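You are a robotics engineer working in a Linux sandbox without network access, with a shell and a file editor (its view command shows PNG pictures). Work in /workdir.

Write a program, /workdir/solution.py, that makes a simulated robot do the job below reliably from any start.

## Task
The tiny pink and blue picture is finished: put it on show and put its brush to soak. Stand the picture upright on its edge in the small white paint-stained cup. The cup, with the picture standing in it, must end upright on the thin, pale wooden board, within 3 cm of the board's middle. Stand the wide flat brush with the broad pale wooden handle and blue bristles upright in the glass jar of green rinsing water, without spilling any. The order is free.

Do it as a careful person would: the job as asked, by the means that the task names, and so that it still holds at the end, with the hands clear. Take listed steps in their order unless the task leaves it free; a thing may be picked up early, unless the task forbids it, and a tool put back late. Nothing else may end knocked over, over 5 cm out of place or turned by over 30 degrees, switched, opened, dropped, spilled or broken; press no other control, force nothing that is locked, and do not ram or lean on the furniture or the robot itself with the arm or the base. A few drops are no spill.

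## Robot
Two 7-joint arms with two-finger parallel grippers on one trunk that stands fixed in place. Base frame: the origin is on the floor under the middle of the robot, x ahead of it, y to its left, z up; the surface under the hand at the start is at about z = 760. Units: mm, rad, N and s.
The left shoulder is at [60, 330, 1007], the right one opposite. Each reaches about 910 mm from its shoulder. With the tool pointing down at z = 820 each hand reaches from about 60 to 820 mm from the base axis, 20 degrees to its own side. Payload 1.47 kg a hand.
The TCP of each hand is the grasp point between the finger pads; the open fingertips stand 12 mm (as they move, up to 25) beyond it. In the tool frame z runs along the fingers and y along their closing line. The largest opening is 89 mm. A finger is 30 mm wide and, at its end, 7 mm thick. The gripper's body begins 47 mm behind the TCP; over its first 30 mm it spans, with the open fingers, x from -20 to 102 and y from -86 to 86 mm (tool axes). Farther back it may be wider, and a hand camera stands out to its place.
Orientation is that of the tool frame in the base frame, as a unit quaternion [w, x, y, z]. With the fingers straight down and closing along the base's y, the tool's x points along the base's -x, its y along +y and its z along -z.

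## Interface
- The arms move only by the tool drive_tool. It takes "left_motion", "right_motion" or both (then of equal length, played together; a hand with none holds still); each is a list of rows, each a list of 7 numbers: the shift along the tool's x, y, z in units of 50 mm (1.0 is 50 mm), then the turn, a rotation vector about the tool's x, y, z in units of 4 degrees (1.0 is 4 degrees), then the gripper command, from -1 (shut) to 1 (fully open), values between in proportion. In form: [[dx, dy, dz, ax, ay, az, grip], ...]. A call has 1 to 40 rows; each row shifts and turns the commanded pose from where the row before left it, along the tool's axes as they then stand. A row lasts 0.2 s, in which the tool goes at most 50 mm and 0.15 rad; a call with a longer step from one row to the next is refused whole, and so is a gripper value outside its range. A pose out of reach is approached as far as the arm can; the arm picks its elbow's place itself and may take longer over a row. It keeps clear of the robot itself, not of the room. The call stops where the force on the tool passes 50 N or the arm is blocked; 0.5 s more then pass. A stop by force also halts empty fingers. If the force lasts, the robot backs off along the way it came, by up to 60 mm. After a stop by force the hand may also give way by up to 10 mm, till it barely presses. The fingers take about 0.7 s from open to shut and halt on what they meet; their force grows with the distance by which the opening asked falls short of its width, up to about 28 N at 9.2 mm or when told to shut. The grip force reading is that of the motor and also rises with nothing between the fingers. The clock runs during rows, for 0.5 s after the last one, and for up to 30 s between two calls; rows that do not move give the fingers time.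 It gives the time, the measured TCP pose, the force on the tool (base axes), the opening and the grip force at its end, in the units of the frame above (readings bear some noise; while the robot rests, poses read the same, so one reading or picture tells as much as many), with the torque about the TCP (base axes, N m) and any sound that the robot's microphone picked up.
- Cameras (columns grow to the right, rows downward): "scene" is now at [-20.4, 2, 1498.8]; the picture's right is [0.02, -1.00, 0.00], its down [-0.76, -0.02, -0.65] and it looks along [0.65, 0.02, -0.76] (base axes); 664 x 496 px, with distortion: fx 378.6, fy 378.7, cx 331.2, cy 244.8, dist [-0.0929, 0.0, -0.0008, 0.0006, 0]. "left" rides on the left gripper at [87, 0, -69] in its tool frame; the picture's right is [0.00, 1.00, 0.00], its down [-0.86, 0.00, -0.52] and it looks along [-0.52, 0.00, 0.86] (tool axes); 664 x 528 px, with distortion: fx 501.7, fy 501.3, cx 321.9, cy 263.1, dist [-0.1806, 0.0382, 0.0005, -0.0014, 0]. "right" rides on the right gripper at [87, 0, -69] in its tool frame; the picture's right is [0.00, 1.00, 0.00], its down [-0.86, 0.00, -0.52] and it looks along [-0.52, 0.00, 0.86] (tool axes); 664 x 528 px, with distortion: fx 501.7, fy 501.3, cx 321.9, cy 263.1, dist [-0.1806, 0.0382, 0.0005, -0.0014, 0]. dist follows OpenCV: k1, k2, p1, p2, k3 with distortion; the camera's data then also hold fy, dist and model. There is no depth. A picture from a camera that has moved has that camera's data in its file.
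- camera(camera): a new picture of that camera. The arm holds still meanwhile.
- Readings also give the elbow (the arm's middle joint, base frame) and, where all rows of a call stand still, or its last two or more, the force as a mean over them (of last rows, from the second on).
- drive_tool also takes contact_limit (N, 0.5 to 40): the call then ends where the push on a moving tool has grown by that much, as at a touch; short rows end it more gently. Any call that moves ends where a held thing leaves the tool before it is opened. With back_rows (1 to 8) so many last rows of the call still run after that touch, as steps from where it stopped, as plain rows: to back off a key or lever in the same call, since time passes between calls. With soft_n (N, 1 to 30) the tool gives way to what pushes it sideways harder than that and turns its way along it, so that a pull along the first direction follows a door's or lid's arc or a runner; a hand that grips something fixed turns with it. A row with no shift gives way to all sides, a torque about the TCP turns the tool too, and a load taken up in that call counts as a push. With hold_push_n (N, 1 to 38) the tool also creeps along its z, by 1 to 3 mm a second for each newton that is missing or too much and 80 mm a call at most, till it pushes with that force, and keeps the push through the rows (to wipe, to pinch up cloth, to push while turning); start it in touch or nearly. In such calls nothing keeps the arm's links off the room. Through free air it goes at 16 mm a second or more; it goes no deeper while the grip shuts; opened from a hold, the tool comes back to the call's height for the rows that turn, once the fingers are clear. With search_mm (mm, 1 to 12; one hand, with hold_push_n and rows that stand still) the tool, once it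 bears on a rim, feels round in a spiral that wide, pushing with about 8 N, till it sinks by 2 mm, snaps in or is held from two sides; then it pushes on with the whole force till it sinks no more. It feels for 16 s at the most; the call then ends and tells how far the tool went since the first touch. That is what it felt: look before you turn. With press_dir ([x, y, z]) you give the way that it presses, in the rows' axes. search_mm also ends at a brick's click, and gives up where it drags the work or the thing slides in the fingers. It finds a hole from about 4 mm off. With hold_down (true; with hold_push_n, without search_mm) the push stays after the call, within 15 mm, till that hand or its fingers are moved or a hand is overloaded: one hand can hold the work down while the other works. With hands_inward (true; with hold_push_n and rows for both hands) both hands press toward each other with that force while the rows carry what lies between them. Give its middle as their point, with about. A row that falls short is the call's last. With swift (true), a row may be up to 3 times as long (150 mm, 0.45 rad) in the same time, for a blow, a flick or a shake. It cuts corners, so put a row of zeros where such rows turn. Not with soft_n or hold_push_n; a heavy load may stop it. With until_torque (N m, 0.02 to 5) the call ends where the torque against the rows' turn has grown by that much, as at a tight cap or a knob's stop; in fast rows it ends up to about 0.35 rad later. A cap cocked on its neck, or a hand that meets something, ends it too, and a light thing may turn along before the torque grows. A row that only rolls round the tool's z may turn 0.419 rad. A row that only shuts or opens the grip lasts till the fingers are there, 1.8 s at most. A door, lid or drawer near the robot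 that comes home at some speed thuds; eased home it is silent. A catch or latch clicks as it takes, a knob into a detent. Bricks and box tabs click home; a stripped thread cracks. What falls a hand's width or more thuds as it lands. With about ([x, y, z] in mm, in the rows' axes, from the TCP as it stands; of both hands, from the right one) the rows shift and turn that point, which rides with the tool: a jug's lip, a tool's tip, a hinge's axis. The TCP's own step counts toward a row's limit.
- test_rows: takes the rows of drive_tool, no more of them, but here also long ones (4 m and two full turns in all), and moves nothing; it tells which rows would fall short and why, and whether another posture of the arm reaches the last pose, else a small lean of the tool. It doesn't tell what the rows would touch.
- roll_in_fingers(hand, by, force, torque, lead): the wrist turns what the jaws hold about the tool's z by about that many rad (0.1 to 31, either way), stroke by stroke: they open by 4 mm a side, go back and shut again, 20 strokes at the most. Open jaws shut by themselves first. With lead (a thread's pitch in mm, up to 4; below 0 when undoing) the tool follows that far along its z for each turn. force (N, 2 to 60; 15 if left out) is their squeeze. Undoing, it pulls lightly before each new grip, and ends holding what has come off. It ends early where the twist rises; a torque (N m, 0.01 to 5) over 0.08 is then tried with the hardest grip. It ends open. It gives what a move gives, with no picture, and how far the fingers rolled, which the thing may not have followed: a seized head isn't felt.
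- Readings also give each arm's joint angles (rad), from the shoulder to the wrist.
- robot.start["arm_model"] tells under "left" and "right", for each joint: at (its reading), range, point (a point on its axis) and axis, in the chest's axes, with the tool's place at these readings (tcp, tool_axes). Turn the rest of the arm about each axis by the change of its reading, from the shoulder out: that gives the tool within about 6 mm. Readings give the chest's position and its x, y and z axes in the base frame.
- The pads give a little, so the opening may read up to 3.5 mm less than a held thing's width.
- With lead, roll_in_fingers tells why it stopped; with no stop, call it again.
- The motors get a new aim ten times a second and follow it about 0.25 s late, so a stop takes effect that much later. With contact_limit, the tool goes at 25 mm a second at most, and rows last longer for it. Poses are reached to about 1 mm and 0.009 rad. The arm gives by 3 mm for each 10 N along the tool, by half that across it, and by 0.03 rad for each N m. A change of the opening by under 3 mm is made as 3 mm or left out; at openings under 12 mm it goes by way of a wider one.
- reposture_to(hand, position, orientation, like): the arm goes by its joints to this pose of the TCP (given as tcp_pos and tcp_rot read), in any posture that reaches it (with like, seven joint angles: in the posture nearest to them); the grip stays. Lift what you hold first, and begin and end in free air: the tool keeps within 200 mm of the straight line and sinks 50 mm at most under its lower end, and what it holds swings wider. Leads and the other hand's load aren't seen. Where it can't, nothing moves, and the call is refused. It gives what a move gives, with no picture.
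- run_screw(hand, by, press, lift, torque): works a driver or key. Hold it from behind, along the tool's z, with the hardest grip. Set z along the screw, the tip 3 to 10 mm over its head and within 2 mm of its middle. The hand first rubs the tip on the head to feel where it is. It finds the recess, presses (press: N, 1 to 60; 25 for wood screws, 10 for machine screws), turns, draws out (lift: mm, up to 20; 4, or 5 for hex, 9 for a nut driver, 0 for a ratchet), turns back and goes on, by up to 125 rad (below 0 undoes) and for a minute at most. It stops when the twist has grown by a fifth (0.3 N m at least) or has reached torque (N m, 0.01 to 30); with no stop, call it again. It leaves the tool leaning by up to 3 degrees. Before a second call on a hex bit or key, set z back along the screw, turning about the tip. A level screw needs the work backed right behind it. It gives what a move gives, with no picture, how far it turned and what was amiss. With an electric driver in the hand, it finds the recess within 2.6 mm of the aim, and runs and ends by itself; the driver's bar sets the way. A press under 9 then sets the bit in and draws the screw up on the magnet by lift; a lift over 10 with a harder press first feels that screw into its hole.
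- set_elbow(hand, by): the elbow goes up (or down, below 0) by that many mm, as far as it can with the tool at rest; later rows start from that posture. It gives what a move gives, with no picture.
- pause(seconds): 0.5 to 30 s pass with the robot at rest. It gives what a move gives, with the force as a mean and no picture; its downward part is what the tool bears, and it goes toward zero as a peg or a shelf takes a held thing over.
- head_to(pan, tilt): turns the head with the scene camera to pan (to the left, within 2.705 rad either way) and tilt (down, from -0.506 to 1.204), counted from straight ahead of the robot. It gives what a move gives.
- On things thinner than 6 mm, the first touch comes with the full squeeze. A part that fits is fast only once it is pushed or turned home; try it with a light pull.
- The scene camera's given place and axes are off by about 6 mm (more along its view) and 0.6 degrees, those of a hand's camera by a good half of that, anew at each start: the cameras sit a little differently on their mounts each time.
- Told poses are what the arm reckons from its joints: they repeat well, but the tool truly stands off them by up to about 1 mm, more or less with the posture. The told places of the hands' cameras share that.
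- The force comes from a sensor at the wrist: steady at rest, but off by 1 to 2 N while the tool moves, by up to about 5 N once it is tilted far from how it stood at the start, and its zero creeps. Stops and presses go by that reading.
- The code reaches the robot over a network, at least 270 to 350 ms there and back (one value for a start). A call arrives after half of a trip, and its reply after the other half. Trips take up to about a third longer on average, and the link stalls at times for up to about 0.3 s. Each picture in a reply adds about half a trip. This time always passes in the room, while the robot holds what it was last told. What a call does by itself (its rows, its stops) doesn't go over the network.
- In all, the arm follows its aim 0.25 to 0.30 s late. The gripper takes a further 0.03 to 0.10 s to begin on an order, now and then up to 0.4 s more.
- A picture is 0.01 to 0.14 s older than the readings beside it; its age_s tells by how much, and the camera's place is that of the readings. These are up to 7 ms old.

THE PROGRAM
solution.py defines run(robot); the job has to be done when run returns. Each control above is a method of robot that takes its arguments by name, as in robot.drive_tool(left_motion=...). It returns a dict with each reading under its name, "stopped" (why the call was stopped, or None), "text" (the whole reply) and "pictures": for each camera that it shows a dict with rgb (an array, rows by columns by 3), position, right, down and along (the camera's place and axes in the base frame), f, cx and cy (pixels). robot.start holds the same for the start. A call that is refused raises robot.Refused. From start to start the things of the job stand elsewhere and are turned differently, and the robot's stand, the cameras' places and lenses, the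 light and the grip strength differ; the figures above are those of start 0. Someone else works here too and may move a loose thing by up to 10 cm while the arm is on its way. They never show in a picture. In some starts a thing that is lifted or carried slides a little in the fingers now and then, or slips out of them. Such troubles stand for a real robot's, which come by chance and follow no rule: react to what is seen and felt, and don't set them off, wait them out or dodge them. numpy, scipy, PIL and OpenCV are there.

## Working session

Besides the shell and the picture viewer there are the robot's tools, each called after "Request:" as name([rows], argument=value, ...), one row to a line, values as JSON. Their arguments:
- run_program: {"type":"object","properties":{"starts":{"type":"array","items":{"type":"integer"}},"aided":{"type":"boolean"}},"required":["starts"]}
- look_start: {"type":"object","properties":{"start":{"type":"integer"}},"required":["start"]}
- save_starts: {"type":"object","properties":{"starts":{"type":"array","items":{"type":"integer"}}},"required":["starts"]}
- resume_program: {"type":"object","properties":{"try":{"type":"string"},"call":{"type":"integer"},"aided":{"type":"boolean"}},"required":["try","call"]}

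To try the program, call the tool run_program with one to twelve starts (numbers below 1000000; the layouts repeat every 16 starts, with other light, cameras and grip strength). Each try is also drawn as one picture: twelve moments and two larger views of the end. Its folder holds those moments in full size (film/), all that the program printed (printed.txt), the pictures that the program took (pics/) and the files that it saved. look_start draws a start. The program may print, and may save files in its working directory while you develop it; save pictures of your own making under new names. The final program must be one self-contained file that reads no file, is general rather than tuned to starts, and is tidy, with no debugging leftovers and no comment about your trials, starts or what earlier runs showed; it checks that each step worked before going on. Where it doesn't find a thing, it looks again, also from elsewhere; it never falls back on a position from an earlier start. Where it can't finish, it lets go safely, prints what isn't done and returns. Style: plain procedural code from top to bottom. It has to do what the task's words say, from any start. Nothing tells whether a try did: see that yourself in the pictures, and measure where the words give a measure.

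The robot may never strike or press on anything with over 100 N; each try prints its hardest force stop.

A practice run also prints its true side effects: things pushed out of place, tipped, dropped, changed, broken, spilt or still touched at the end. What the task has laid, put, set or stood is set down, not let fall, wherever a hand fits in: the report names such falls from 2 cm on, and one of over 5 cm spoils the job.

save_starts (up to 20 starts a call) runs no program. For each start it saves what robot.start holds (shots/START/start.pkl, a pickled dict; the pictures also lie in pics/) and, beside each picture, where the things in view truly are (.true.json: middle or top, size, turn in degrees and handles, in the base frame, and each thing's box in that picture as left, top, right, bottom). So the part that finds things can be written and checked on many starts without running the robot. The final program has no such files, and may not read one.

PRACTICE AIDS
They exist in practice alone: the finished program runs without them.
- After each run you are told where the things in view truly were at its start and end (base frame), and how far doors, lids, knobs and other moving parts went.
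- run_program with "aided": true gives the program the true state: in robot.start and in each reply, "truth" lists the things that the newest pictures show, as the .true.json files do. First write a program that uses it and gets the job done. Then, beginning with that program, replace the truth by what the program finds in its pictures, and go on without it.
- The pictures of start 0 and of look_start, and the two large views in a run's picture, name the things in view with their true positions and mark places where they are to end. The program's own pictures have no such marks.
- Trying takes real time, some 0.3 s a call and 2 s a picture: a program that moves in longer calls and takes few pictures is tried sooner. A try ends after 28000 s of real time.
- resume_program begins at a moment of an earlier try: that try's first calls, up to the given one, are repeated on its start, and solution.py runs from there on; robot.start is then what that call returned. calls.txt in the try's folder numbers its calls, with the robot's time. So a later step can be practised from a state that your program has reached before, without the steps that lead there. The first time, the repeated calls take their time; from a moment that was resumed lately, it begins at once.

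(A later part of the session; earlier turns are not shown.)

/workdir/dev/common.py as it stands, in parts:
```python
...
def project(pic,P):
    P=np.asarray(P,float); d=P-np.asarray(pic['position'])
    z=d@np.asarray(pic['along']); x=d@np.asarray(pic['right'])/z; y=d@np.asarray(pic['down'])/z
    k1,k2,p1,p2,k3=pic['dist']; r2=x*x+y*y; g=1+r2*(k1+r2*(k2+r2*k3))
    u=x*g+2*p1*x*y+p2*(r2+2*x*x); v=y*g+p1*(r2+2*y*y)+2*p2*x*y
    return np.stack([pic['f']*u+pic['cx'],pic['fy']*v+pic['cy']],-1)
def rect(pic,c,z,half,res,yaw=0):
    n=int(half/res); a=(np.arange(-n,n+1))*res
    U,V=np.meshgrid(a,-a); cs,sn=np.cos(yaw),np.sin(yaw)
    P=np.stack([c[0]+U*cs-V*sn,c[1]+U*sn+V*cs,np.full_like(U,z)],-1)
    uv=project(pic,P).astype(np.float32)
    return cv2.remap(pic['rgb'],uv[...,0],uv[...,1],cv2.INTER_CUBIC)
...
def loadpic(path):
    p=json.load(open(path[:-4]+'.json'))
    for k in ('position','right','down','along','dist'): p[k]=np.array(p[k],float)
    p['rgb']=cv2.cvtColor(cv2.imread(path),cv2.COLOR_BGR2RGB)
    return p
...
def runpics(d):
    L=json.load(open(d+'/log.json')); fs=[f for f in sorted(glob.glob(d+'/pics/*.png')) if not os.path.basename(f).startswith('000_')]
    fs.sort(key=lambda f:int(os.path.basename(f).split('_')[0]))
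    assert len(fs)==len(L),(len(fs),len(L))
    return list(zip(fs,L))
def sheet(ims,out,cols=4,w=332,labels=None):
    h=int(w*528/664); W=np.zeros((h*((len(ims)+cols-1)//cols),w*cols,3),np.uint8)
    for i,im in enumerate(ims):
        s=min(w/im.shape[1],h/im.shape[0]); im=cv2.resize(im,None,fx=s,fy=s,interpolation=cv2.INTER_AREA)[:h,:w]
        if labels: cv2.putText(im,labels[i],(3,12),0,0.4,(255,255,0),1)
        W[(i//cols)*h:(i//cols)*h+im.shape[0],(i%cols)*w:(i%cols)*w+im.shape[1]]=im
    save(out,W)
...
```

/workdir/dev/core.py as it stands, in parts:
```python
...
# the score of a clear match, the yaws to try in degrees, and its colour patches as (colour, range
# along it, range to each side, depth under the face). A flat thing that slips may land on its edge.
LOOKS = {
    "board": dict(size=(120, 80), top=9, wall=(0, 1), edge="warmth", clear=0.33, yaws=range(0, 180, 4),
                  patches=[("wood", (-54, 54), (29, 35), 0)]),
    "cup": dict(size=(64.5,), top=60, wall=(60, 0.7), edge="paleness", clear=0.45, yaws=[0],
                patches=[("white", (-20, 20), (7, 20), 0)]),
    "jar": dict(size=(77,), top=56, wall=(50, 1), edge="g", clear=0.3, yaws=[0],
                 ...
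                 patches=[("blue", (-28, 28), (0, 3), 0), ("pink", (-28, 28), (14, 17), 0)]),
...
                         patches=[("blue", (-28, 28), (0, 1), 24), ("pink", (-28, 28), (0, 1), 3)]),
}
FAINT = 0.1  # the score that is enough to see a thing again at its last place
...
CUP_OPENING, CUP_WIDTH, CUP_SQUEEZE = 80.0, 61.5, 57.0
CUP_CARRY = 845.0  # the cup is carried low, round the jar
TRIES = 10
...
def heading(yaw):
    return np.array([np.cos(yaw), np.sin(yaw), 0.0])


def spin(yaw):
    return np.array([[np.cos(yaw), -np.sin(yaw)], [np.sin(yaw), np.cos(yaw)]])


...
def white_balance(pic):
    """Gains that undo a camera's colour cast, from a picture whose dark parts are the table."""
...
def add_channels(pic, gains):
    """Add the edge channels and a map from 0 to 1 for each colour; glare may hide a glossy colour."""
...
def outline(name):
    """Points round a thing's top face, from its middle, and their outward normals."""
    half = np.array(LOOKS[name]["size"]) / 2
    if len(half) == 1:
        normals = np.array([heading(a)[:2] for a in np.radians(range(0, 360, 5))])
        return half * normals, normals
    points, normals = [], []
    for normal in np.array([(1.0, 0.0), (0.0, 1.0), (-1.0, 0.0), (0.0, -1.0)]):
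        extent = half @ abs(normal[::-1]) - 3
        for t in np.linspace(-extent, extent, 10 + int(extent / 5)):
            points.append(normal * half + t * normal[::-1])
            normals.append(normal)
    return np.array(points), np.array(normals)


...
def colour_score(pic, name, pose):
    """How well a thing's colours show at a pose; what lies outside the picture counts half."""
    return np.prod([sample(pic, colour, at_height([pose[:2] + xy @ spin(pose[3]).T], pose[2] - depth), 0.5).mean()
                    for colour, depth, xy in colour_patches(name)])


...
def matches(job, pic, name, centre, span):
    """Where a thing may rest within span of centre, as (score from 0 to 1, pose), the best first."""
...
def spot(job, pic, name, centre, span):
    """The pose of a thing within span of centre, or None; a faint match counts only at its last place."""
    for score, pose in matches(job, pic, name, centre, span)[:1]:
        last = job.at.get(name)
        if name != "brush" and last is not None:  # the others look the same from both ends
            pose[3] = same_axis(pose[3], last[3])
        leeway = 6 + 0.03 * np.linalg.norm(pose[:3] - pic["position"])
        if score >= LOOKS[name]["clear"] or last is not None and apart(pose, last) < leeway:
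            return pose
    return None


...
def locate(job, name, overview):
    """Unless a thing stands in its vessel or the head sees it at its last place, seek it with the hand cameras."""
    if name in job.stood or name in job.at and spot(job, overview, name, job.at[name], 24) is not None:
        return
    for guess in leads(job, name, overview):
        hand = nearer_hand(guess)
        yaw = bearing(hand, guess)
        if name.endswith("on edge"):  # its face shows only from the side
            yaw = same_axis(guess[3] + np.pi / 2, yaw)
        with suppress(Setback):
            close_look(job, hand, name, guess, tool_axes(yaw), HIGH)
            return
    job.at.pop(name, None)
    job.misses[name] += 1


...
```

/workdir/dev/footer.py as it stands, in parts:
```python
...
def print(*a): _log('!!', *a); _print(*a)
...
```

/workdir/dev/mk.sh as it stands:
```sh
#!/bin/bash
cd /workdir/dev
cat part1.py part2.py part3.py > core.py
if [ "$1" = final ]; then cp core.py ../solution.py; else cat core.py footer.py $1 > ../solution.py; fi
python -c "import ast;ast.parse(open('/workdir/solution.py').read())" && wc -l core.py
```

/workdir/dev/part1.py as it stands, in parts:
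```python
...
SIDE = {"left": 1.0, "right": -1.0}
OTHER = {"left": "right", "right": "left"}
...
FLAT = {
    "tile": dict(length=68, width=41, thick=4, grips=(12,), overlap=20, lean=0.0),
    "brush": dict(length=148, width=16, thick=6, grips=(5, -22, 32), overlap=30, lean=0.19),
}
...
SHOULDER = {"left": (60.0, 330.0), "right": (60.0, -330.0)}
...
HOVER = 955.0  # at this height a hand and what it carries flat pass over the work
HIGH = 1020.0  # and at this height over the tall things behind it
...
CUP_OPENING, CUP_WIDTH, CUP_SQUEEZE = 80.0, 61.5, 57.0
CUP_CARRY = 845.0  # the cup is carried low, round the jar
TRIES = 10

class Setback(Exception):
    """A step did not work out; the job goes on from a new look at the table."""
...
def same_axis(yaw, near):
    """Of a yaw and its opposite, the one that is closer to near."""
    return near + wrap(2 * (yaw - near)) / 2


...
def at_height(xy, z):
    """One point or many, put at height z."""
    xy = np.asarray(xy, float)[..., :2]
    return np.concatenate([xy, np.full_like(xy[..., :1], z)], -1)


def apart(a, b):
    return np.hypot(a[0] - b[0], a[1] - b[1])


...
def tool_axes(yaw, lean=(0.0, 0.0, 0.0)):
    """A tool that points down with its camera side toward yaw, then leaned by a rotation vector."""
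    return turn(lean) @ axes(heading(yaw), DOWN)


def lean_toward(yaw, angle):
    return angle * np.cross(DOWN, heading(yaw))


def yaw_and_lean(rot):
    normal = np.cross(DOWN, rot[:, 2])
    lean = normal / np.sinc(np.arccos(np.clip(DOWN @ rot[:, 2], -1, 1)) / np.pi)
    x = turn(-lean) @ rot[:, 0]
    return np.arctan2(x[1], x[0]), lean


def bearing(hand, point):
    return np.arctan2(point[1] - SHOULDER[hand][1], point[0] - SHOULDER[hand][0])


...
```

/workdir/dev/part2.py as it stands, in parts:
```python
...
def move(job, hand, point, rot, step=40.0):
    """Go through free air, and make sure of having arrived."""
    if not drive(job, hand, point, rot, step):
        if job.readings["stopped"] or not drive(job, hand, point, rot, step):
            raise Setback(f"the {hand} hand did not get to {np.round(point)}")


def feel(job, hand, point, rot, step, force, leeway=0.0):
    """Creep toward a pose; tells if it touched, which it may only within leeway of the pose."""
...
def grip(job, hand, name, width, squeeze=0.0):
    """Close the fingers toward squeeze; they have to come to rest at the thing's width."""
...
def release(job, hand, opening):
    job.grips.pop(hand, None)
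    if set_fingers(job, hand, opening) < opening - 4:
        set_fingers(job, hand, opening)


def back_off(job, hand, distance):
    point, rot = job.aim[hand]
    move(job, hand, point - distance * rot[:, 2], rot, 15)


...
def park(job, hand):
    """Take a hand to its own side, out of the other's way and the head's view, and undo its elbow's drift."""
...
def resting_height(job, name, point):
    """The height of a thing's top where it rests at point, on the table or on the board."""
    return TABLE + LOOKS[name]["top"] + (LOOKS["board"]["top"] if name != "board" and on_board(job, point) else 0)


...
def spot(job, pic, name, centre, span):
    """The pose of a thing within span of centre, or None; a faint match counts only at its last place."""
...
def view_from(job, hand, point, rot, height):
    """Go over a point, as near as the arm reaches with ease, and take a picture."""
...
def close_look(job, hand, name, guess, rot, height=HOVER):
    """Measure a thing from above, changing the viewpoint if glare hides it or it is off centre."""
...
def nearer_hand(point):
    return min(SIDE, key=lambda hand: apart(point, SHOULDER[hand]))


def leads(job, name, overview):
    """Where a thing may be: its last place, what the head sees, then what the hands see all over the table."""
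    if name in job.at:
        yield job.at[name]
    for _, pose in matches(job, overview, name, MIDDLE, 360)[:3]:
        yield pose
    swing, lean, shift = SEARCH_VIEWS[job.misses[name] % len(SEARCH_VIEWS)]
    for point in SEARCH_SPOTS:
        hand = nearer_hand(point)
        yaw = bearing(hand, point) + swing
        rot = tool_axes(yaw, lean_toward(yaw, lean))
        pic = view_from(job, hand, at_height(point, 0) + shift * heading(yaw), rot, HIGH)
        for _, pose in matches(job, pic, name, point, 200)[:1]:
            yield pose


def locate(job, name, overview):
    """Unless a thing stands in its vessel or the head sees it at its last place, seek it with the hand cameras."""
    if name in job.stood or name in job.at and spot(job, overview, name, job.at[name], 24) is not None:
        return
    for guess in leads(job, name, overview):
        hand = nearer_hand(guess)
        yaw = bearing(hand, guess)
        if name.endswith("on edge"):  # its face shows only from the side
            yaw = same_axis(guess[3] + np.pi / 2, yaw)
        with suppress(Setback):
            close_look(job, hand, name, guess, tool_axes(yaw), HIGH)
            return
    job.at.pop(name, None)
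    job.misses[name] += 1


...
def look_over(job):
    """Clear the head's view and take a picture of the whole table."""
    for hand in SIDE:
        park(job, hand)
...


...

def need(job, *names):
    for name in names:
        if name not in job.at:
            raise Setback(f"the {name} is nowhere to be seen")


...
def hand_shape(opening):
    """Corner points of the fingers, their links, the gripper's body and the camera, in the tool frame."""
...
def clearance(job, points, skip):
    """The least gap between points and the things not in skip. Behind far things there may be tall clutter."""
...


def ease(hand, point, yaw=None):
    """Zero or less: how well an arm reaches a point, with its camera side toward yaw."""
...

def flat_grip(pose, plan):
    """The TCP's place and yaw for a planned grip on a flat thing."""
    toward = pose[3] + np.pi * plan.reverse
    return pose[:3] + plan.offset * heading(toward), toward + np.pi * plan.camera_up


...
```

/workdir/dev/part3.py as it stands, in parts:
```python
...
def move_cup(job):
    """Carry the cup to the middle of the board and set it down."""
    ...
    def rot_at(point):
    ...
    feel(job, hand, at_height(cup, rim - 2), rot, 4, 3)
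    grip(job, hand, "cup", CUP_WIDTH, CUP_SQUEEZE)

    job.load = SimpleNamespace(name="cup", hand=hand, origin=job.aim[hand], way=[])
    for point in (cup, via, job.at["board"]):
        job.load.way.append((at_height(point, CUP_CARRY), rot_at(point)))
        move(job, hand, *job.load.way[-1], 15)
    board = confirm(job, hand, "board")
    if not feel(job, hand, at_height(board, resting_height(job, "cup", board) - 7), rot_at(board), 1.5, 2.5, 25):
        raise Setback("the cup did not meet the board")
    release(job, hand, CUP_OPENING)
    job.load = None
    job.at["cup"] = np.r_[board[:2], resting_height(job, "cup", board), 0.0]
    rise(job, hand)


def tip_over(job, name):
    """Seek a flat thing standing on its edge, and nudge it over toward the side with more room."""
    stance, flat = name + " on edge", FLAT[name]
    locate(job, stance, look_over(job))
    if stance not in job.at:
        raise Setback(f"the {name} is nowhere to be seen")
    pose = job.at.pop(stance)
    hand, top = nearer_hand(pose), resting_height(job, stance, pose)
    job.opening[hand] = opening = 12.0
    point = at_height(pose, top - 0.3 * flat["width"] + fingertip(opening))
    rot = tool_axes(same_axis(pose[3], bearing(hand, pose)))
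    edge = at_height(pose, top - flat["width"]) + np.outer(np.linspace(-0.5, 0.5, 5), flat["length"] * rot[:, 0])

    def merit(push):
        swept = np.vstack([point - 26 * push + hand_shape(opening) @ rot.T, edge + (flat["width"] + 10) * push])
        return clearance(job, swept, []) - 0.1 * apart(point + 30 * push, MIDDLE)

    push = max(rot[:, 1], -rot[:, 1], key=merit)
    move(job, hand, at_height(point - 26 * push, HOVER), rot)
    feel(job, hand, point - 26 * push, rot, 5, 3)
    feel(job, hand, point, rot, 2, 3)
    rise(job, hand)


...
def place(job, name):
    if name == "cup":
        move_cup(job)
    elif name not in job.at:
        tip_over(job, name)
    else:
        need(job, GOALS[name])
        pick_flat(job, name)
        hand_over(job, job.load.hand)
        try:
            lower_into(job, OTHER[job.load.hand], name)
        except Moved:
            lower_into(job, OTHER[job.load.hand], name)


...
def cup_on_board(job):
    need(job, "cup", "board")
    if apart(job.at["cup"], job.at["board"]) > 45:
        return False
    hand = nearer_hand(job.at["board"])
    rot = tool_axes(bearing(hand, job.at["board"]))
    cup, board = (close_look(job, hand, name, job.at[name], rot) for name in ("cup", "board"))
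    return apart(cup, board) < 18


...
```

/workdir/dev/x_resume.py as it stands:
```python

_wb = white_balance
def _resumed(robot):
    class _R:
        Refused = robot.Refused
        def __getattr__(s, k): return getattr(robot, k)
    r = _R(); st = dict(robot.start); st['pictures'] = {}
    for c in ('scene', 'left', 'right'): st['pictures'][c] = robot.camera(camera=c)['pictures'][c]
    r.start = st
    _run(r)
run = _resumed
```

View /workdir/dev/m1.png

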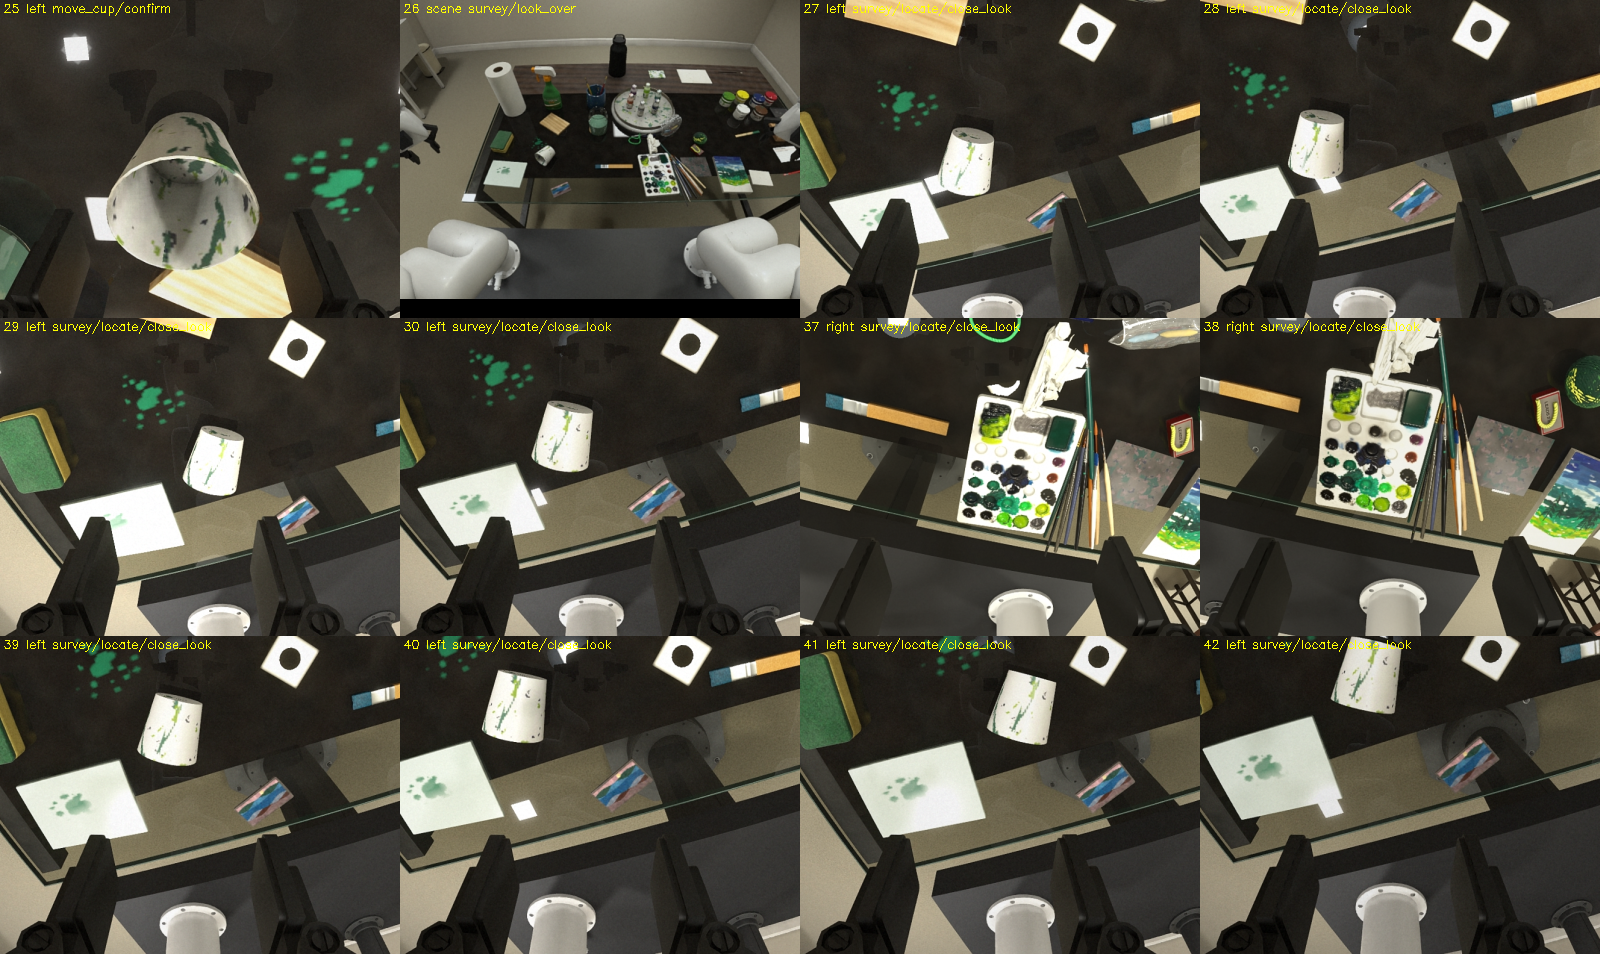

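```bash
cd /workdir/dev; python - <<'EOF'
import glob,re,numpy as np
out=[]
for d in sorted(glob.glob('/workdir/runs/02[1-9]*')):
    L=[l for l in open(d+'/log.txt') if re.match(r'\d+ [\d.]+ move_cup',l)]
    for i,l in enumerate(L):
        if 'release' in l and 'feel' in L[i-1]:
            g=[x for x in L[:i] if 'grip/' in x][-1]
            z=lambda s:eval(re.search(r'\[.*?\]',s)[0])[2]; w=lambda s:float(re.search(r' w (\S+)',s)[1]); f=lambda s:float(re.search(r' w \S+ (\S+)',s)[1])
            out.append((round(z(L[i-1])-z(g),1),w(g),w(L[i-1]),f(g),eval(re.search(r'F (\[.*?\])',L[i-1])[1])[2],d[-8:]))
out.sort(); print(len(out)); print(out[:4]); print(out[len(out)//2]); print(out[-4:])
EOF
python summ.py 029 | cut -c1-250 | tail -11; grep -n -B12 -A6 "did not get hold" ../runs/029_start134/log.txt | cut -c1-170
```

```text
36
[(8.4, 61.6, 61.2, 10.7, 0.0, 'start121'), (8.5, 61.9, 61.9, 11.1, 0.0, 'start102'), (8.7, 60.9, 60.9, 15.0, 1.0, 'start117'), (8.7, 61.1, 61.1, 9.6, 0.2, 'start119')]
(9.1, 61.2, 61.2, 12.7, 0.6, 'start112')
[(9.2, 61.9, 61.9, 12.7, 0.2, 'start123'), (9.2, 61.9, 61.9, 13.2, 0.1, 'start129'), (9.4, 60.9, 60.9, 14.8, 0.7, 'start103'), (9.5, 62.0, 62.0, 11.5, 0.1, 'start120')]
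029_start125 | b0.233 w0.061 b0.242 w0.06 | [149/p43] DONE
029_start126 | b0.188 w0.059 b0.186 w0.06 | [144/p41] DONE
029_start127 | b0.203 w0.065 b0.216 w0.065 | [132/p44] the brush has been moved; [183/p59] DONE
029_start128 | b0.238 w0.072 b0.227 w0.071 | [141/p41] DONE
029_start129 | b0.202 w0.06 b0.214 w0.062 | [66/p23] the tile has been moved; [153/p46] DONE
029_start130 | b0.217 w0.065 b0.212 w0.065 | [143/p41] DONE
029_start131 | b0.211 w0.068 b0.212 w0.066 | [148/p42] DONE
029_start132 | b0.279 w0.06 b0.279 w0.062 | [144/p41] DONE
029_start133 | b0.208 w0.064 b0.216 w0.064 | [142/p41] DONE
029_start134 | b0.2 w0.059 b0.208 w0.06 | [62/p21] the tile has slipped in the right hand; [114/p33] the right hand did not get hold of the brush; [131/p38] the brush has slipped in the left hand; [197/p54] DONE
029_start135 | b0.202 w0.073 b0.193 w0.072 | [102/p30] the brush has slipped in the left hand; [168/p46] DONE
183-110 256.7 pick_flat/close_look R [268.2, -85.7, 954.8] w 32.1 0.1 F [-0.6, -0.2, 0.5] q7 -1.84 E [21.0, -421.0, 1288.0]  
184-111   PIC 32 right pick_flat/close_look
185-      find brush score 1.00 [296.9, -99.3, 766.4, 160] err [0.9, -0.3, 0.4] 
186-112 258.6 pick_flat/move R [293.0, -98.3, 924.6] w 32.1 0.0 F [-0.9, -0.7, 0.2] q7 -1.901 E [29.0, -406.0, 1293.0]  
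187-113 260.5 pick_flat/move R [292.6, -97.4, 830.2] w 32.1 0.1 F [-0.9, -0.6, 0.1] q7 -1.932 E [63.0, -353.0, 1304.0]  
188-114   PIC 33 right pick_flat/confirm
189-      find brush score 0.92 [296.1, -98.5, 766.0, 160] err [0.1, 0.5, 0.0] 
190-115 263.4 pick_flat/feel R [291.8, -96.5, 795.6] w 32.1 0.1 F [-0.9, -0.6, 0.5] q7 -1.957 E [80.0, -323.0, 1304.0]  
191-116 266.1 pick_flat/feel R [292.2, -96.1, 785.0] w 32.1 0.0 F [-0.9, -0.5, 0.5] q7 -1.962 E [86.0, -313.0, 1303.0] TOUCH 
192-117 267.2 pick_flat/move R [291.3, -97.4, 785.8] w 32.1 0.1 F [-0.9, -0.4, 0.3] q7 -1.967 E [85.0, -315.0, 1303.0]  
193-118 268.7 pick_flat/grip/set_fingers R [291.3, -97.4, 785.7] w 0.0 22.4 F [-0.5, -0.5, 0.4] q7 -1.967 E [85.0, -315.0, 1303.0]  
194-119 270.4 pick_flat/grip/set_fingers R [291.3, -97.4, 785.7] w 32.1 0.0 F [-0.6, -0.6, 0.3] q7 -1.967 E [85.0, -315.0, 1303.0]  
195:!! Setback: the right hand did not get hold of the brush
196-120 273.0 survey/look_over/park/rise R [291.1, -97.3, 955.0] w 32.1 0.0 F [-0.9, -0.7, 0.5] q7 -1.911 E [20.0, -414.0, 1290.0]  
197-121 278.9 survey/look_over/park R [299.7, -520.7, 1018.6] w 32.1 0.1 F [-1.2, -0.8, 0.3] q7 0.166 E [-68.0, -304.0, 1274.0]  
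198-122   PIC 34 scene survey/look_over
199-      truth brush [341.0, -154.0, 763.0] tilt 0 yaw 162.0
200-      sfind board score 0.43 [411.5, 142.0, 771.1, 163] err [-3.5, -1.0, 2.1] 
201-      sfind cup score 0.21 [413.7, 143.6, 829.7, 0] err [-2.3, -0.4, 0.7] 
```

```bash
cd /workdir/dev; mkdir -p old/v29; cp part?.py old/v29/; python - <<'EOF'
def sub(f,a,b):
    s=open(f).read(); assert s.count(a)==1,(f,a,s.count(a)); open(f,'w').write(s.replace(a,b))
sub('part1.py','''# along it, range to each side, depth under the face). A flat thing that slips may land on its edge.
''','''# along it, range to each side, depth under the face).
''')
sub('part1.py','''    "brush on edge": dict(size=(148, 5), top=16, wall=(16, 1), edge="value", clear=0.45, yaws=range(0, 360, 2),
                          patches=[("wood", (-68, 18), (0, 1), 3), ("white", (30, 48), (0, 1), 3),
                                   ("blue", (59, 69), (0, 1), 3)]),
    "tile on edge": dict(size=(68, 4), top=41, wall=(41, 1), edge="b", clear=0.4, yaws=range(0, 180, 3),
                         patches=[("blue", (-28, 28), (0, 1), 24), ("pink", (-28, 28), (0, 1), 3)]),
''','''    # After a slip the cup may lie on its side, flaring toward its rim, and a flat thing stand on its edge.
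    "fallen cup": dict(size=(62, 57), top=28, wall=(0, 1), edge="paleness", clear=0.4, yaws=range(0, 360, 6),
                       patches=[("white", (-24, 24), (7, 18), 0)], flare=0.0055),
    "fallen brush": dict(size=(148, 5), top=16, wall=(16, 1), edge="value", clear=0.45, yaws=range(0, 360, 2),
                         patches=[("wood", (-68, 18), (0, 1), 3), ("white", (30, 48), (0, 1), 3),
                                  ("blue", (59, 69), (0, 1), 3)]),
    "fallen tile": dict(size=(68, 4), top=41, wall=(41, 1), edge="b", clear=0.4, yaws=range(0, 180, 3),
                        patches=[("blue", (-28, 28), (0, 1), 24), ("pink", (-28, 28), (0, 1), 3)]),
''')
sub('part1.py','''            normals.append(normal)
    return np.array(points), np.array(normals)''','''            normals.append(normal)
    flare = LOOKS[name].get("flare", 0)
    return np.array([(u, v * (1 + flare * u)) for u, v in points]), np.array(normals)''')
sub('part1.py','''CUP_CARRY = 845.0  # the cup is carried low, round the jar''','''CUP_CARRY = 833.0  # the cup is carried round the jar, just high enough to clear the board''')
sub('part2.py','''        if name != "brush" and last is not None:  # the others look the same from both ends''','''        if name in ("board", "tile") and last is not None:  # they look the same from both ends''')
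sub('part2.py','''        if name.endswith("on edge"):  # its face shows only from the side''','''        if name.startswith("fallen"):  # it shows best from the side''')
EOF
./mk.sh; cat > ev13.py <<'EOF'
from common import *
import core as V, sys, collections
from types import SimpleNamespace as NS
d='../runs/029_start124'
G={c:V.white_balance(loadpic(d+'/pics/000_'+c+'.png')) for c in ('left','right','scene')}
R=runpics(d); p=np.array([442,222,788,0.]); n=0
for i,(f,l) in enumerate(R):
    if i<26 or i>190: continue
    pic=loadpic(f); pic['calibrated']=False
    u,v=project(pic,p[:3])
    if not(60<u<600 and 50<v<400): continue
    pic=V.add_channels(pic,G[l['cam']]); job=NS(at={})
    ms=V.matches(job,pic,'fallen cup',p,200 if l['cam']!='scene' else 360)
    ray=p[:3]-pic['position']; a=V.heading(np.radians(188)); b=V.heading(np.radians(98))
    print(i,l['cam'],'along %.0f side %.0f'%(np.degrees(np.arctan2(ray@a,-ray[2])),np.degrees(np.arctan2(ray@b,-ray[2]))),[(round(float(s),2),np.round(q[:3]-p[:3]).tolist(),round(np.degrees(q[3]))) for s,q in ms[:2]])
    n+=1
    if n>36: break
EOF
python ev13.py
```

```text
913 core.py
26 scene along -35 side 12 [(0.49, [10.0, -6.0, 0.0], 43), (0.36, [-12.0, 1.0, 1.0], 142)]
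27 left along 27 side 19 [(0.35, [-3.0, 8.0, 5.0], 147), (0.34, [4.0, 4.0, -13.0], 147)]
28 left along 19 side 26 [(0.47, [-2.0, 7.0, 6.0], 147), (0.2, [-20.0, 21.0, 0.0], 230)]
29 left along 27 side 9 [(0.42, [-0.0, 7.0, 6.0], 149), (0.15, [-36.0, 109.0, -1.0], 265)]
30 left along 19 side 15 [(0.47, [-2.0, 8.0, 0.0], 148), (0.24, [-86.0, -59.0, 3.0], 99)]
39 left along 15 side 11 [(0.49, [-1.0, 7.0, -2.0], 148), (0.15, [-41.0, 109.0, -0.0], 264)]
40 left along 7 side 18 [(0.47, [0.0, 6.0, 3.0], 147), (0.16, [-89.0, 109.0, 1.0], 77)]
41 left along 16 side 0 [(0.59, [2.0, 6.0, 2.0], 149), (0.15, [-78.0, 194.0, 1.0], 272)]
42 left along 6 side 7 [(0.54, [2.0, 6.0, -2.0], 148), (0.23, [-80.0, 195.0, -1.0], 176)]
50 left along 20 side 8 [(0.46, [-1.0, 7.0, 1.0], 148), (0.22, [-86.0, -33.0, 4.0], 99)]
51 left along 12 side 16 [(0.54, [-1.0, 7.0, 0.0], 147), (0.19, [-160.0, -69.0, -6.0], 278)]
52 left along 19 side -3 [(0.52, [3.0, 6.0, 5.0], 149), (0.19, [-74.0, 195.0, 1.0], 265)]
53 left along 11 side 4 [(0.51, [1.0, 5.0, -5.0], 148), (0.19, [-41.0, 110.0, 3.0], 94)]
54 left along -14 side 31 [(0.24, [-1.0, 2.0, 6.0], 333)]
64 left along -7 side 1 [(0.61, [8.0, 4.0, -8.0], 147), (0.19, [-44.0, 196.0, -2.0], 355)]
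65 left along 19 side 8 [(0.5, [-1.0, 7.0, -1.0], 148), (0.27, [-87.0, -32.0, 3.0], 99)]
66 left along 11 side 15 [(0.49, [-0.0, 7.0, -1.0], 147), (0.19, [-41.0, 107.0, 2.0], 94)]
67 left along 19 side -4 [(0.54, [3.0, 6.0, 5.0], 149), (0.19, [-83.0, 117.0, 3.0], 78)]
68 left along 10 side 4 [(0.49, [1.0, 5.0, -5.0], 148), (0.23, [-80.0, 196.0, -1.0], 176)]
69 scene along -35 side 12 [(0.51, [10.0, -6.0, -0.0], 44), (0.36, [-12.0, 0.0, 1.0], 143)]
92 left along 8 side -24 [(0.4, [1.0, -4.0, 6.0], 153), (0.25, [-16.0, -9.0, -11.0], 350)]
99 left along -25 side -29 [(0.24, [10.0, -13.0, -10.0], 149), (0.12, [-109.0, 120.0, -0.0], 265)]
100 scene along -35 side 12 [(0.51, [10.0, -7.0, 0.0], 44), (0.36, [-12.0, 1.0, 1.0], 142)]
109 left along 15 side 11 [(0.52, [-1.0, 7.0, -2.0], 148), (0.16, [-42.0, 110.0, -3.0], 264)]
110 left along 7 side 18 [(0.47, [0.0, 6.0, 3.0], 147), (0.19, [-154.0, -77.0, 8.0], 276)]
111 left along 16 side -0 [(0.58, [2.0, 6.0, 2.0], 149), (0.15, [-79.0, 194.0, 0.0], 269)]
112 left along 7 side 7 [(0.56, [2.0, 6.0, -4.0], 148), (0.16, [-46.0, 107.0, -0.0], 174)]
115 left along -6 side 14 [(0.66, [3.0, -5.0, 5.0], 146), (0.12, [-47.0, 98.0, -1.0], 265)]
116 left along -42 side 25 [(0.22, [10.0, -6.0, 3.0], 38), (0.14, [-9.0, 2.0, 2.0], 36)]
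118 left along -38 side 5 [(0.29, [3.0, 10.0, -2.0], 302), (0.17, [18.0, -10.0, -3.0], 41)]
119 scene along -35 side 12 [(0.51, [10.0, -6.0, 0.0], 44), (0.33, [-1.0, 11.0, -0.0], 303)]
128 left along 16 side 11 [(0.52, [-1.0, 7.0, -2.0], 148), (0.19, [-77.0, 194.0, -2.0], 176)]
129 left along 7 side 18 [(0.49, [0.0, 7.0, 3.0], 147), (0.19, [-158.0, -80.0, 3.0], 14)]
130 left along 16 side -0 [(0.58, [2.0, 6.0, 2.0], 149), (0.22, [-91.0, -4.0, 1.0], 99)]
131 left along 6 side 7 [(0.51, [2.0, 6.0, -2.0], 148), (0.2, [-80.0, 195.0, -1.0], 176)]
139 left along 20 side 9 [(0.46, [-1.0, 7.0, 1.0], 148), (0.25, [-87.0, -34.0, 3.0], 99)]
140 left along 12 side 16 [(0.54, [-0.0, 7.0, 1.0], 147), (0.2, [-41.0, 107.0, 1.0], 94)]
```

```bash
cd /workdir/dev; cat > ev14.py <<'EOF'
from common import *
import core as V, sys, collections
from types import SimpleNamespace as NS
d='../runs/029_start124'
G={c:V.white_balance(loadpic(d+'/pics/000_'+c+'.png')) for c in ('left','right','scene')}
R=runpics(d); p=np.array([442,222,788,0.]); ims=[];lab=[]
for i in (26,27,28,41,42,54,64,92,99,115,116,118):
    f,l=R[i]
    pic=loadpic(f); pic['calibrated']=False
    pic=V.add_channels(pic,G[l['cam']]); job=NS(at={})
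    s,q=V.matches(job,pic,'fallen cup',p,100)[0]
    im=rect(pic,p,q[2],60,0.4)
    for xy in V.outline('fallen cup')[0]@V.spin(q[3]).T+q[:2]-p[:2]: cv2.circle(im,(int(150+xy[0]/.4),int(150-xy[1]/.4)),1,(255,0,0),-1)
    ray=p[:3]-pic['position']; a=V.heading(np.radians(148)); b=V.heading(np.radians(58))
    ims.append(im); lab.append('%d al %.0f sd %.0f s %.2f c %.2f'%(i,np.degrees(np.arctan2(ray@a,-ray[2])),np.degrees(np.arctan2(ray@b,-ray[2])),s,V.colour_score(pic,'fallen cup',q)))
sheet(ims,'m1.png',cols=4,w=380,labels=lab)
EOF
python ev14.py
```

```text
(no output)
```

View /workdir/dev/m1.png

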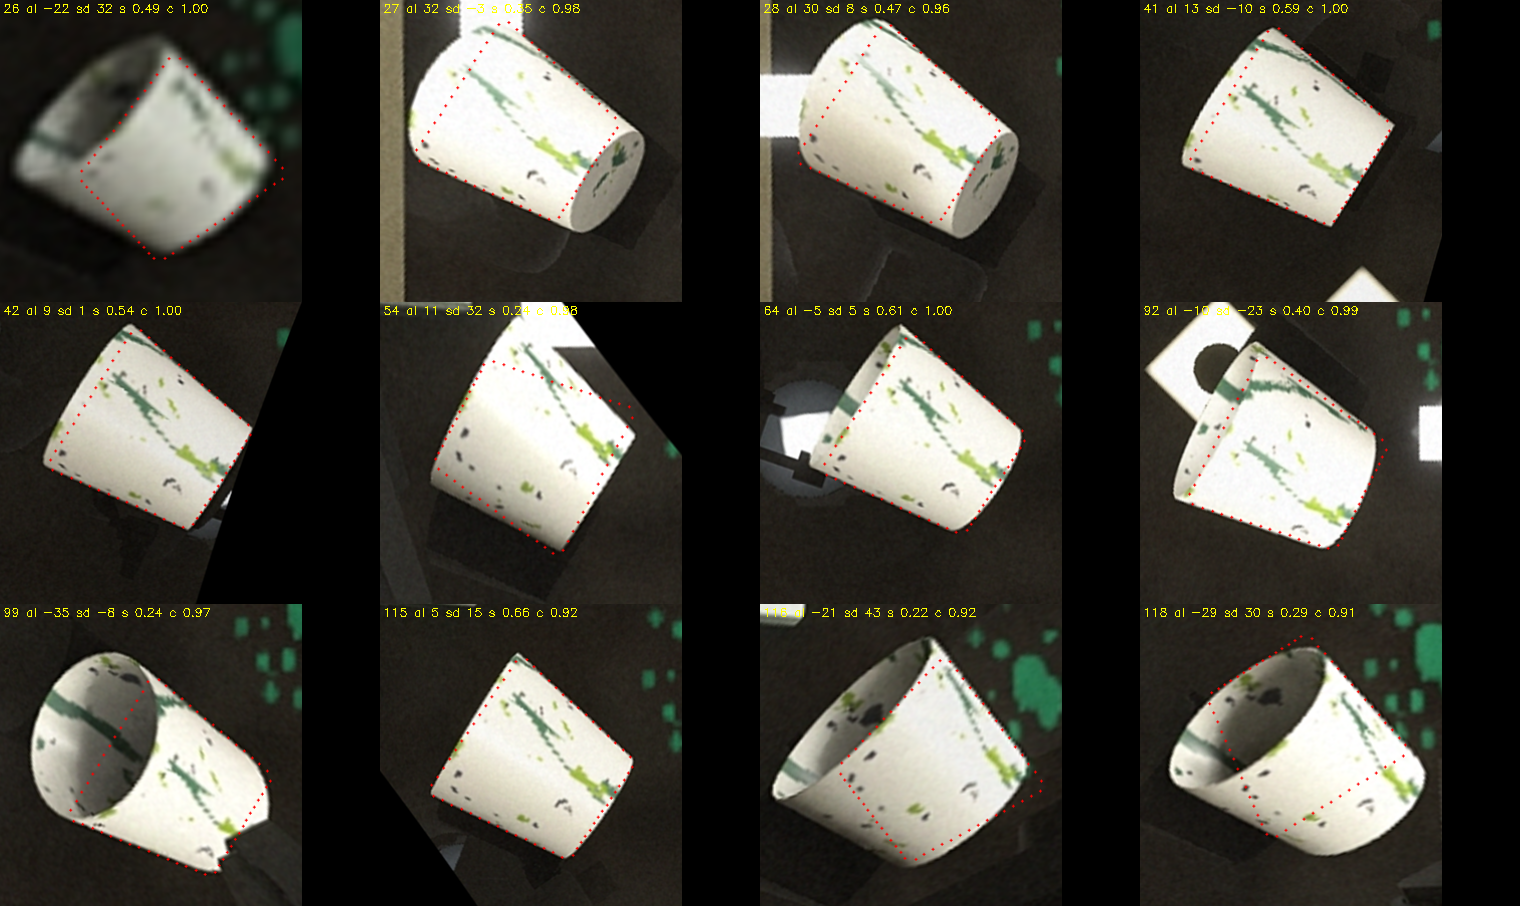

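```bash
cd /workdir/dev; python - <<'EOF'
def sub(f,a,b):
    s=open(f).read(); assert s.count(a)==1,(f,a,s.count(a)); open(f,'w').write(s.replace(a,b))
sub('part1.py','''dict(size=(62, 57), top=28,''','''dict(size=(63, 56), top=28,''')
sub('part2.py','''        yaw = bearing(hand, guess)
        if name.startswith("fallen"):  # it shows best from the side
            yaw = same_axis(guess[3] + np.pi / 2, yaw)
        with suppress(Setback):
            close_look(job, hand, name, guess, tool_axes(yaw), HIGH)
''','''        yaw, lean = bearing(hand, guess), 0.0
        if name == "fallen cup":  # it shows best from straight above, a thing on its edge from the side
            lean = 0.35
        elif name.startswith("fallen"):
            yaw = same_axis(guess[3] + np.pi / 2, yaw)
        with suppress(Setback):
            close_look(job, hand, name, guess, leaning(yaw, lean), HIGH)
''')
sub('part2.py','''        rot = tool_axes(yaw, lean_toward(yaw, lean))
        pic = view_from(job, hand, at_height(point, 0) + shift * heading(yaw), rot, HIGH)
''','''        pic = view_from(job, hand, at_height(point, 0) + shift * heading(yaw), leaning(yaw, lean), HIGH)
''')
sub('part1.py','''def yaw_and_lean(rot):''','''def leaning(yaw, angle):
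    """A tool with its camera side toward yaw that points down and, by the angle, toward that side."""
    return tool_axes(yaw, lean_toward(yaw, angle))


def yaw_and_lean(rot):''')
sub('part2.py','''def need(job, *names):''','''def find_fallen(job, name):
    """The pose of a thing that is not to be seen resting in its usual way."""
    locate(job, "fallen " + name, look_over(job))
    if "fallen " + name not in job.at:
        raise Setback(f"the {name} is nowhere to be seen")
    return job.at.pop("fallen " + name)


def need(job, *names):''')
sub('part2.py','''def flat_grip(pose, plan):''','''def plan_righting(job, point, yaw):
    """The hand that stands the fallen cup up, with its axes as it takes the cup and as it sets it down."""
    plans = []
    for hand in SIDE:
        for swing in (0.0, -0.5, 0.5, -1.0, 1.0):
            rots = leaning(yaw, -0.44), leaning(bearing(hand, point) + swing, CUP_TILT - 0.44)
            room = clearance(job, np.vstack([point + hand_shape(88) @ rot.T for rot in rots]), [])
            reach = ease(hand, point, yaw) + 0.3 * min(0, apart(point, SHOULDER[hand]) - 420)
            plans.append((room + reach - 3 * abs(swing), hand, *rots))
    return max(plans, key=lambda plan: plan[0])[1:]


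def flat_grip(pose, plan):''')
sub('part1.py','''TRIES = 10''','''CUP_TILT = 1.43  # the turn that stands a fallen cup up
TRIES = 10''')
sub('part3.py','''    if not feel(job, hand, at_height(board, resting_height(job, "cup", board) - 7), rot_at(board), 1.5, 2.5, 25):
        raise Setback("the cup did not meet the board")
''','''    feel(job, hand, at_height(board, resting_height(job, "cup", board) - 6), rot_at(board), 1.5, 2.5, 25)
''')
s=open('part3.py').read()
a=s.index('def tip_over'); b=s.index('    job.opening[hand] = opening = 12.0')
s=s[:a]+'''def right_cup(job):
    """Take the fallen cup by its rim, turn it upright in the air and set it down on the spot."""
    pose = find_fallen(job, "cup")
    point = at_height(pose[:3] + 19 * heading(pose[3]), resting_height(job, "fallen cup", pose) + 3)
    hand, lying, upright = plan_righting(job, point, pose[3])
    park(job, OTHER[hand])
    job.opening[hand] = 88.0
    move(job, hand, at_height(point, HOVER), lying)
    feel(job, hand, point - 60 * lying[:, 2], lying, 5, 3)
    feel(job, hand, point, lying, 4, 3)
    grip(job, hand, "cup", CUP_WIDTH, CUP_SQUEEZE)

    above = point + (0, 0, 110)
    job.load = SimpleNamespace(name="cup", hand=hand, origin=job.aim[hand], way=[(above, lying)])
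    move(job, hand, above, lying, 15)
    move(job, hand, above, upright)
    feel(job, hand, at_height(point, resting_height(job, "cup", point) - 18), upright, 2, 2.5, 30)
    release(job, hand, 88.0)
    job.load = None
    back_off(job, hand, 70)


def tip_over(job, name):
    """Nudge a flat thing that stands on its edge over, toward the side with more room."""
    pose, flat = find_fallen(job, name), FLAT[name]
    hand, top = nearer_hand(pose), resting_height(job, "fallen " + name, pose)
    park(job, OTHER[hand])
'''+s[b:]
open('part3.py','w').write(s)
sub('part3.py','''    if name == "cup":
        move_cup(job)
    elif''','''    if name == "cup":
        (move_cup if name in job.at else right_cup)(job)
    elif''')
sub('part3.py','''    need(job, "cup", "board")
    if apart(job.at["cup"], job.at["board"]) > 45:''','''    need(job, "board")
    if "cup" not in job.at or apart(job.at["cup"], job.at["board"]) > 45:''')
EOF
./mk.sh x_resume.py; sed -n 86,92p ../runs/029_start124/calls.txt
```

```text
958 core.py
86 202.9 s drive_tool
87 205.1 s drive_tool
88 207.3 s drive_tool
89 213.6 s drive_tool
90 217.5 s reposture_to
91 217.9 s camera
92 222.0 s drive_tool
```

Request:
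resume_program(try="029_start124", call=90, aided=true)

```text
start 124: the program ran to its end; ended at 770 s after 253 calls; force stops 0; side effects: none; picture: runs/030_start124/film.png
truly, at the start (base frame, mm): acrylic picture tile middle [302.0, 151.0, 762.0], turned -11.0 degrees; white mixing cup middle [480.0, 21.0, 790.0], turned 152.0 degrees; birch plaque middle [631.0, 213.0, 764.0], turned 53.0 degrees; flat wash brush middle [400.0, -52.0, 763.0], turned 89.0 degrees; rinsing jar middle [598.0, 10.0, 812.0], turned -99.0 degrees; frosted mixing slab middle [370.0, 380.0, 763.0], turned -95.0 degrees; slate bottle cap middle [662.0, -184.0, 857.0], turned -110.0 degrees; paint palette middle [364.0, -221.0, 765.0], turned -86.0 degrees; crumpled paper wad middle [497.0, -226.0, 780.0], turned -90.0 degrees
truly, at the end (base frame, mm): acrylic picture tile middle [629.0, 215.0, 808.0], turned -102.0 degrees; white mixing cup middle [630.0, 214.0, 799.0], turned 103.0 degrees; birch plaque middle [631.0, 213.0, 764.0], turned 53.0 degrees; flat wash brush middle [578.0, 24.0, 838.0], turned -31.0 degrees; rinsing jar middle [598.0, 10.0, 812.0], turned -99.0 degrees; unfinished landscape painting middle [355.0, -525.0, 766.0], turned -93.0 degrees; small test panel middle [335.0, -650.0, 762.0], turned -98.0 degrees; frosted mixing slab middle [370.0, 380.0, 763.0], turned -95.0 degrees; cream liner brush middle [374.0, -349.0, 764.0], turned 32.0 degrees; grey mixing plate middle [395.0, -385.0, 760.0], turned -90.0 degrees; blue flat brush middle [345.0, -340.0, 771.0], turned 24.0 degrees; birch spotter brush middle [367.0, -335.0, 765.0], turned 26.0 degrees; yellow yarn scrap middle [470.0, -402.0, 776.0]; amber round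 brush middle [355.0, -332.0, 764.0], turned 26.0 degrees; black rigger brush middle [354.0, -317.0, 769.0], turned 19.0 degrees; black long brush middle [338.0, -324.0, 763.0], turned 19.0 degrees
truly, parts that move: water mister trigger turns from 0 (shut) to 20 (open) degrees: -0 at the start, -0 to -0 on the way, -0 at the end; paint turntable turns from 0 (shut) to 360 (open) degrees: -0 at the start, -0 to -0 on the way, -0 at the end
Setback: the brush has slipped in the right hand
Done: the picture stands in the cup on the board, and the brush in the jar.
```

```bash
cd /workdir/dev; grep -n "right_cup\|fallen\|truth cup\|^!!\|move_cup\|calibrate (" ../runs/030_start124/log.txt | cut -c1-200 | head -60
```

```text
3:      truth cup [442.0, 222.0, 788.0] tilt 82 yaw -127.0
135:      calibrate ('left',) {'left': array([-0.84639484,  4.98058317,  0.44831938])}
146:      calibrate ('right',) {'left': array([-0.84639484,  4.98058317,  0.44831938]), 'right': array([ 6.46182029,  1.72804288, -4.81212736])}
156:101 407.3 right_cup/find_fallen/look_over/park L [300.2, 518.8, 1020.8] w 87.6 0.1 F [0.0, -0.2, 0.0] q7 -0.038 E [-27.0, 243.0, 1278.0]  
157:102   PIC 45 scene right_cup/find_fallen/look_over
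158:      sfind fallen cup score 0.44 [451.6, 215.1, 788.2, 43]  next 0.38
159:103 412.5 right_cup/find_fallen/locate/close_look L [398.0, 230.7, 1020.6] w 87.6 0.1 F [-0.2, 0.0, 0.1] q7 -0.325 E [-104.0, 273.0, 1249.0]  
160:104   PIC 46 left right_cup/find_fallen/locate/close_look
161:      find fallen cup score 0.77 [442.4, 222.4, 788.1, 148]  next 0.13
162:105 416.0 right_cup/park L [300.7, 520.3, 1019.4] w 87.6 0.0 F [-0.3, -0.3, 0.3] q7 -0.049 E [-22.0, 243.0, 1280.0]  
163:106 423.1 right_cup/move R [427.4, 232.3, 954.9] w 88.7 0.0 F [-0.2, -0.5, 0.4] q7 -1.243 E [200.0, -114.0, 1156.0]  
164:107 429.3 right_cup/feel R [403.6, 246.9, 845.1] w 88.7 0.1 F [-0.2, -0.6, 0.3] q7 -1.098 E [207.0, -104.0, 1133.0]  
165:108 433.4 right_cup/feel R [426.2, 233.7, 789.4] w 88.7 0.0 F [-0.2, -0.3, 0.3] q7 -1.066 E [225.0, -107.0, 1116.0]  
166:109 434.9 right_cup/grip/set_fingers R [426.1, 233.9, 789.7] w 61.2 9.4 F [-0.2, -0.5, 0.2] q7 -1.066 E [225.0, -107.0, 1116.0]  
167:110 437.5 right_cup/move R [425.1, 232.4, 900.3] w 61.2 9.6 F [-0.5, -0.3, -0.1] q7 -1.168 E [209.0, -117.0, 1152.0]  
168:111 442.5 right_cup/move R [425.7, 231.8, 900.8] w 60.8 8.7 F [-0.2, -0.3, 0.7] q7 2.182 E [230.0, -231.0, 1231.0]  
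169:112 451.5 right_cup/feel R [426.8, 233.4, 823.3] w 60.8 9.1 F [-0.6, 0.0, 0.9] q7 2.258 E [268.0, -222.0, 1191.0]  
170:113 453.6 right_cup/feel R [426.6, 234.1, 815.7] w 60.8 9.0 F [-0.1, 0.2, 1.4] q7 2.257 E [272.0, -221.0, 1186.0] TOUCH 
171:114 455.0 right_cup/release/set_fingers R [426.6, 234.1, 815.7] w 88.0 0.0 F [-0.3, 0.0, 1.0] q7 2.257 E [271.0, -221.0, 1186.0]  
172:115 456.9 right_cup/back_off/move R [394.1, 184.6, 854.5] w 88.0 0.1 F [-0.5, 0.4, 0.9] q7 2.363 E [237.0, -260.0, 1236.0]  
176:      truth cup [438.0, 247.0, 790.0] tilt 0 yaw 102.0
186:121 474.4 move_cup/close_look L [607.9, 214.7, 955.8] w 79.6 0.1 F [-0.1, 0.2, 0.2] q7 -2.625 E [208.0, 347.0, 1265.0]  
187:122   PIC 49 left move_cup/close_look
189:123 477.9 move_cup/close_look L [413.4, 242.4, 955.0] w 79.6 0.0 F [0.1, 0.0, 0.0] q7 -2.971 E [-1.0, 277.0, 1294.0]  
190:124   PIC 50 left move_cup/close_look
192:125 479.6 move_cup/move L [438.5, 246.9, 900.6] w 79.6 0.0 F [0.0, -0.1, 0.5] q7 -2.92 E [50.0, 294.0, 1302.0]  
193:126 483.0 move_cup/feel L [438.6, 246.7, 844.4] w 79.6 0.1 F [-0.1, 0.0, 0.3] q7 -2.852 E [87.0, 308.0, 1303.0]  
194:127   PIC 51 left move_cup/confirm
196:128 485.8 move_cup/feel L [439.3, 248.5, 817.9] w 79.6 0.1 F [0.0, -0.1, 0.4] q7 -2.791 E [111.0, 319.0, 1300.0]  
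197:129 487.1 move_cup/grip/set_fingers L [439.6, 247.3, 818.4] w 61.9 12.0 F [-0.2, 0.1, 1.7] q7 -2.791 E [111.0, 319.0, 1300.0]  
198:130 489.1 move_cup/move L [438.2, 248.4, 831.8] w 61.9 12.0 F [0.0, -0.3, 0.2] q7 -2.824 E [98.0, 313.0, 1302.0]  
199:131 491.5 move_cup/move L [535.9, 232.3, 833.8] w 61.9 12.1 F [0.1, 0.1, 0.1] q7 -2.621 E [187.0, 351.0, 1275.0]  
200:132 493.8 move_cup/move L [630.8, 213.2, 833.0] w 61.9 11.7 F [0.3, -0.1, 0.2] q7 -2.557 E [261.0, 354.0, 1225.0]  
201:133   PIC 52 left move_cup/confirm
202:      truth cup [630.0, 214.0, 804.0] tilt 0 yaw 102.0
204:134 496.7 move_cup/feel L [630.9, 213.7, 827.7] w 61.9 11.8 F [-0.1, 0.1, 0.8] q7 -2.555 E [263.0, 355.0, 1223.0] TOUCH 
205:135 498.0 move_cup/release/set_fingers L [630.8, 213.7, 827.6] w 80.0 0.1 F [0.0, 0.3, 0.1] q7 -2.555 E [263.0, 355.0, 1223.0]  
206:136 500.3 move_cup/rise L [630.4, 214.3, 954.4] w 80.0 0.1 F [0.2, 0.1, 0.0] q7 -2.623 E [229.0, 348.0, 1251.0]  
210:      truth cup [630.0, 214.0, 799.0] tilt 0 yaw 102.0
302:!! Setback: the brush has slipped in the right hand
395:!! Done: the picture stands in the cup on the board, and the brush in the jar.
```

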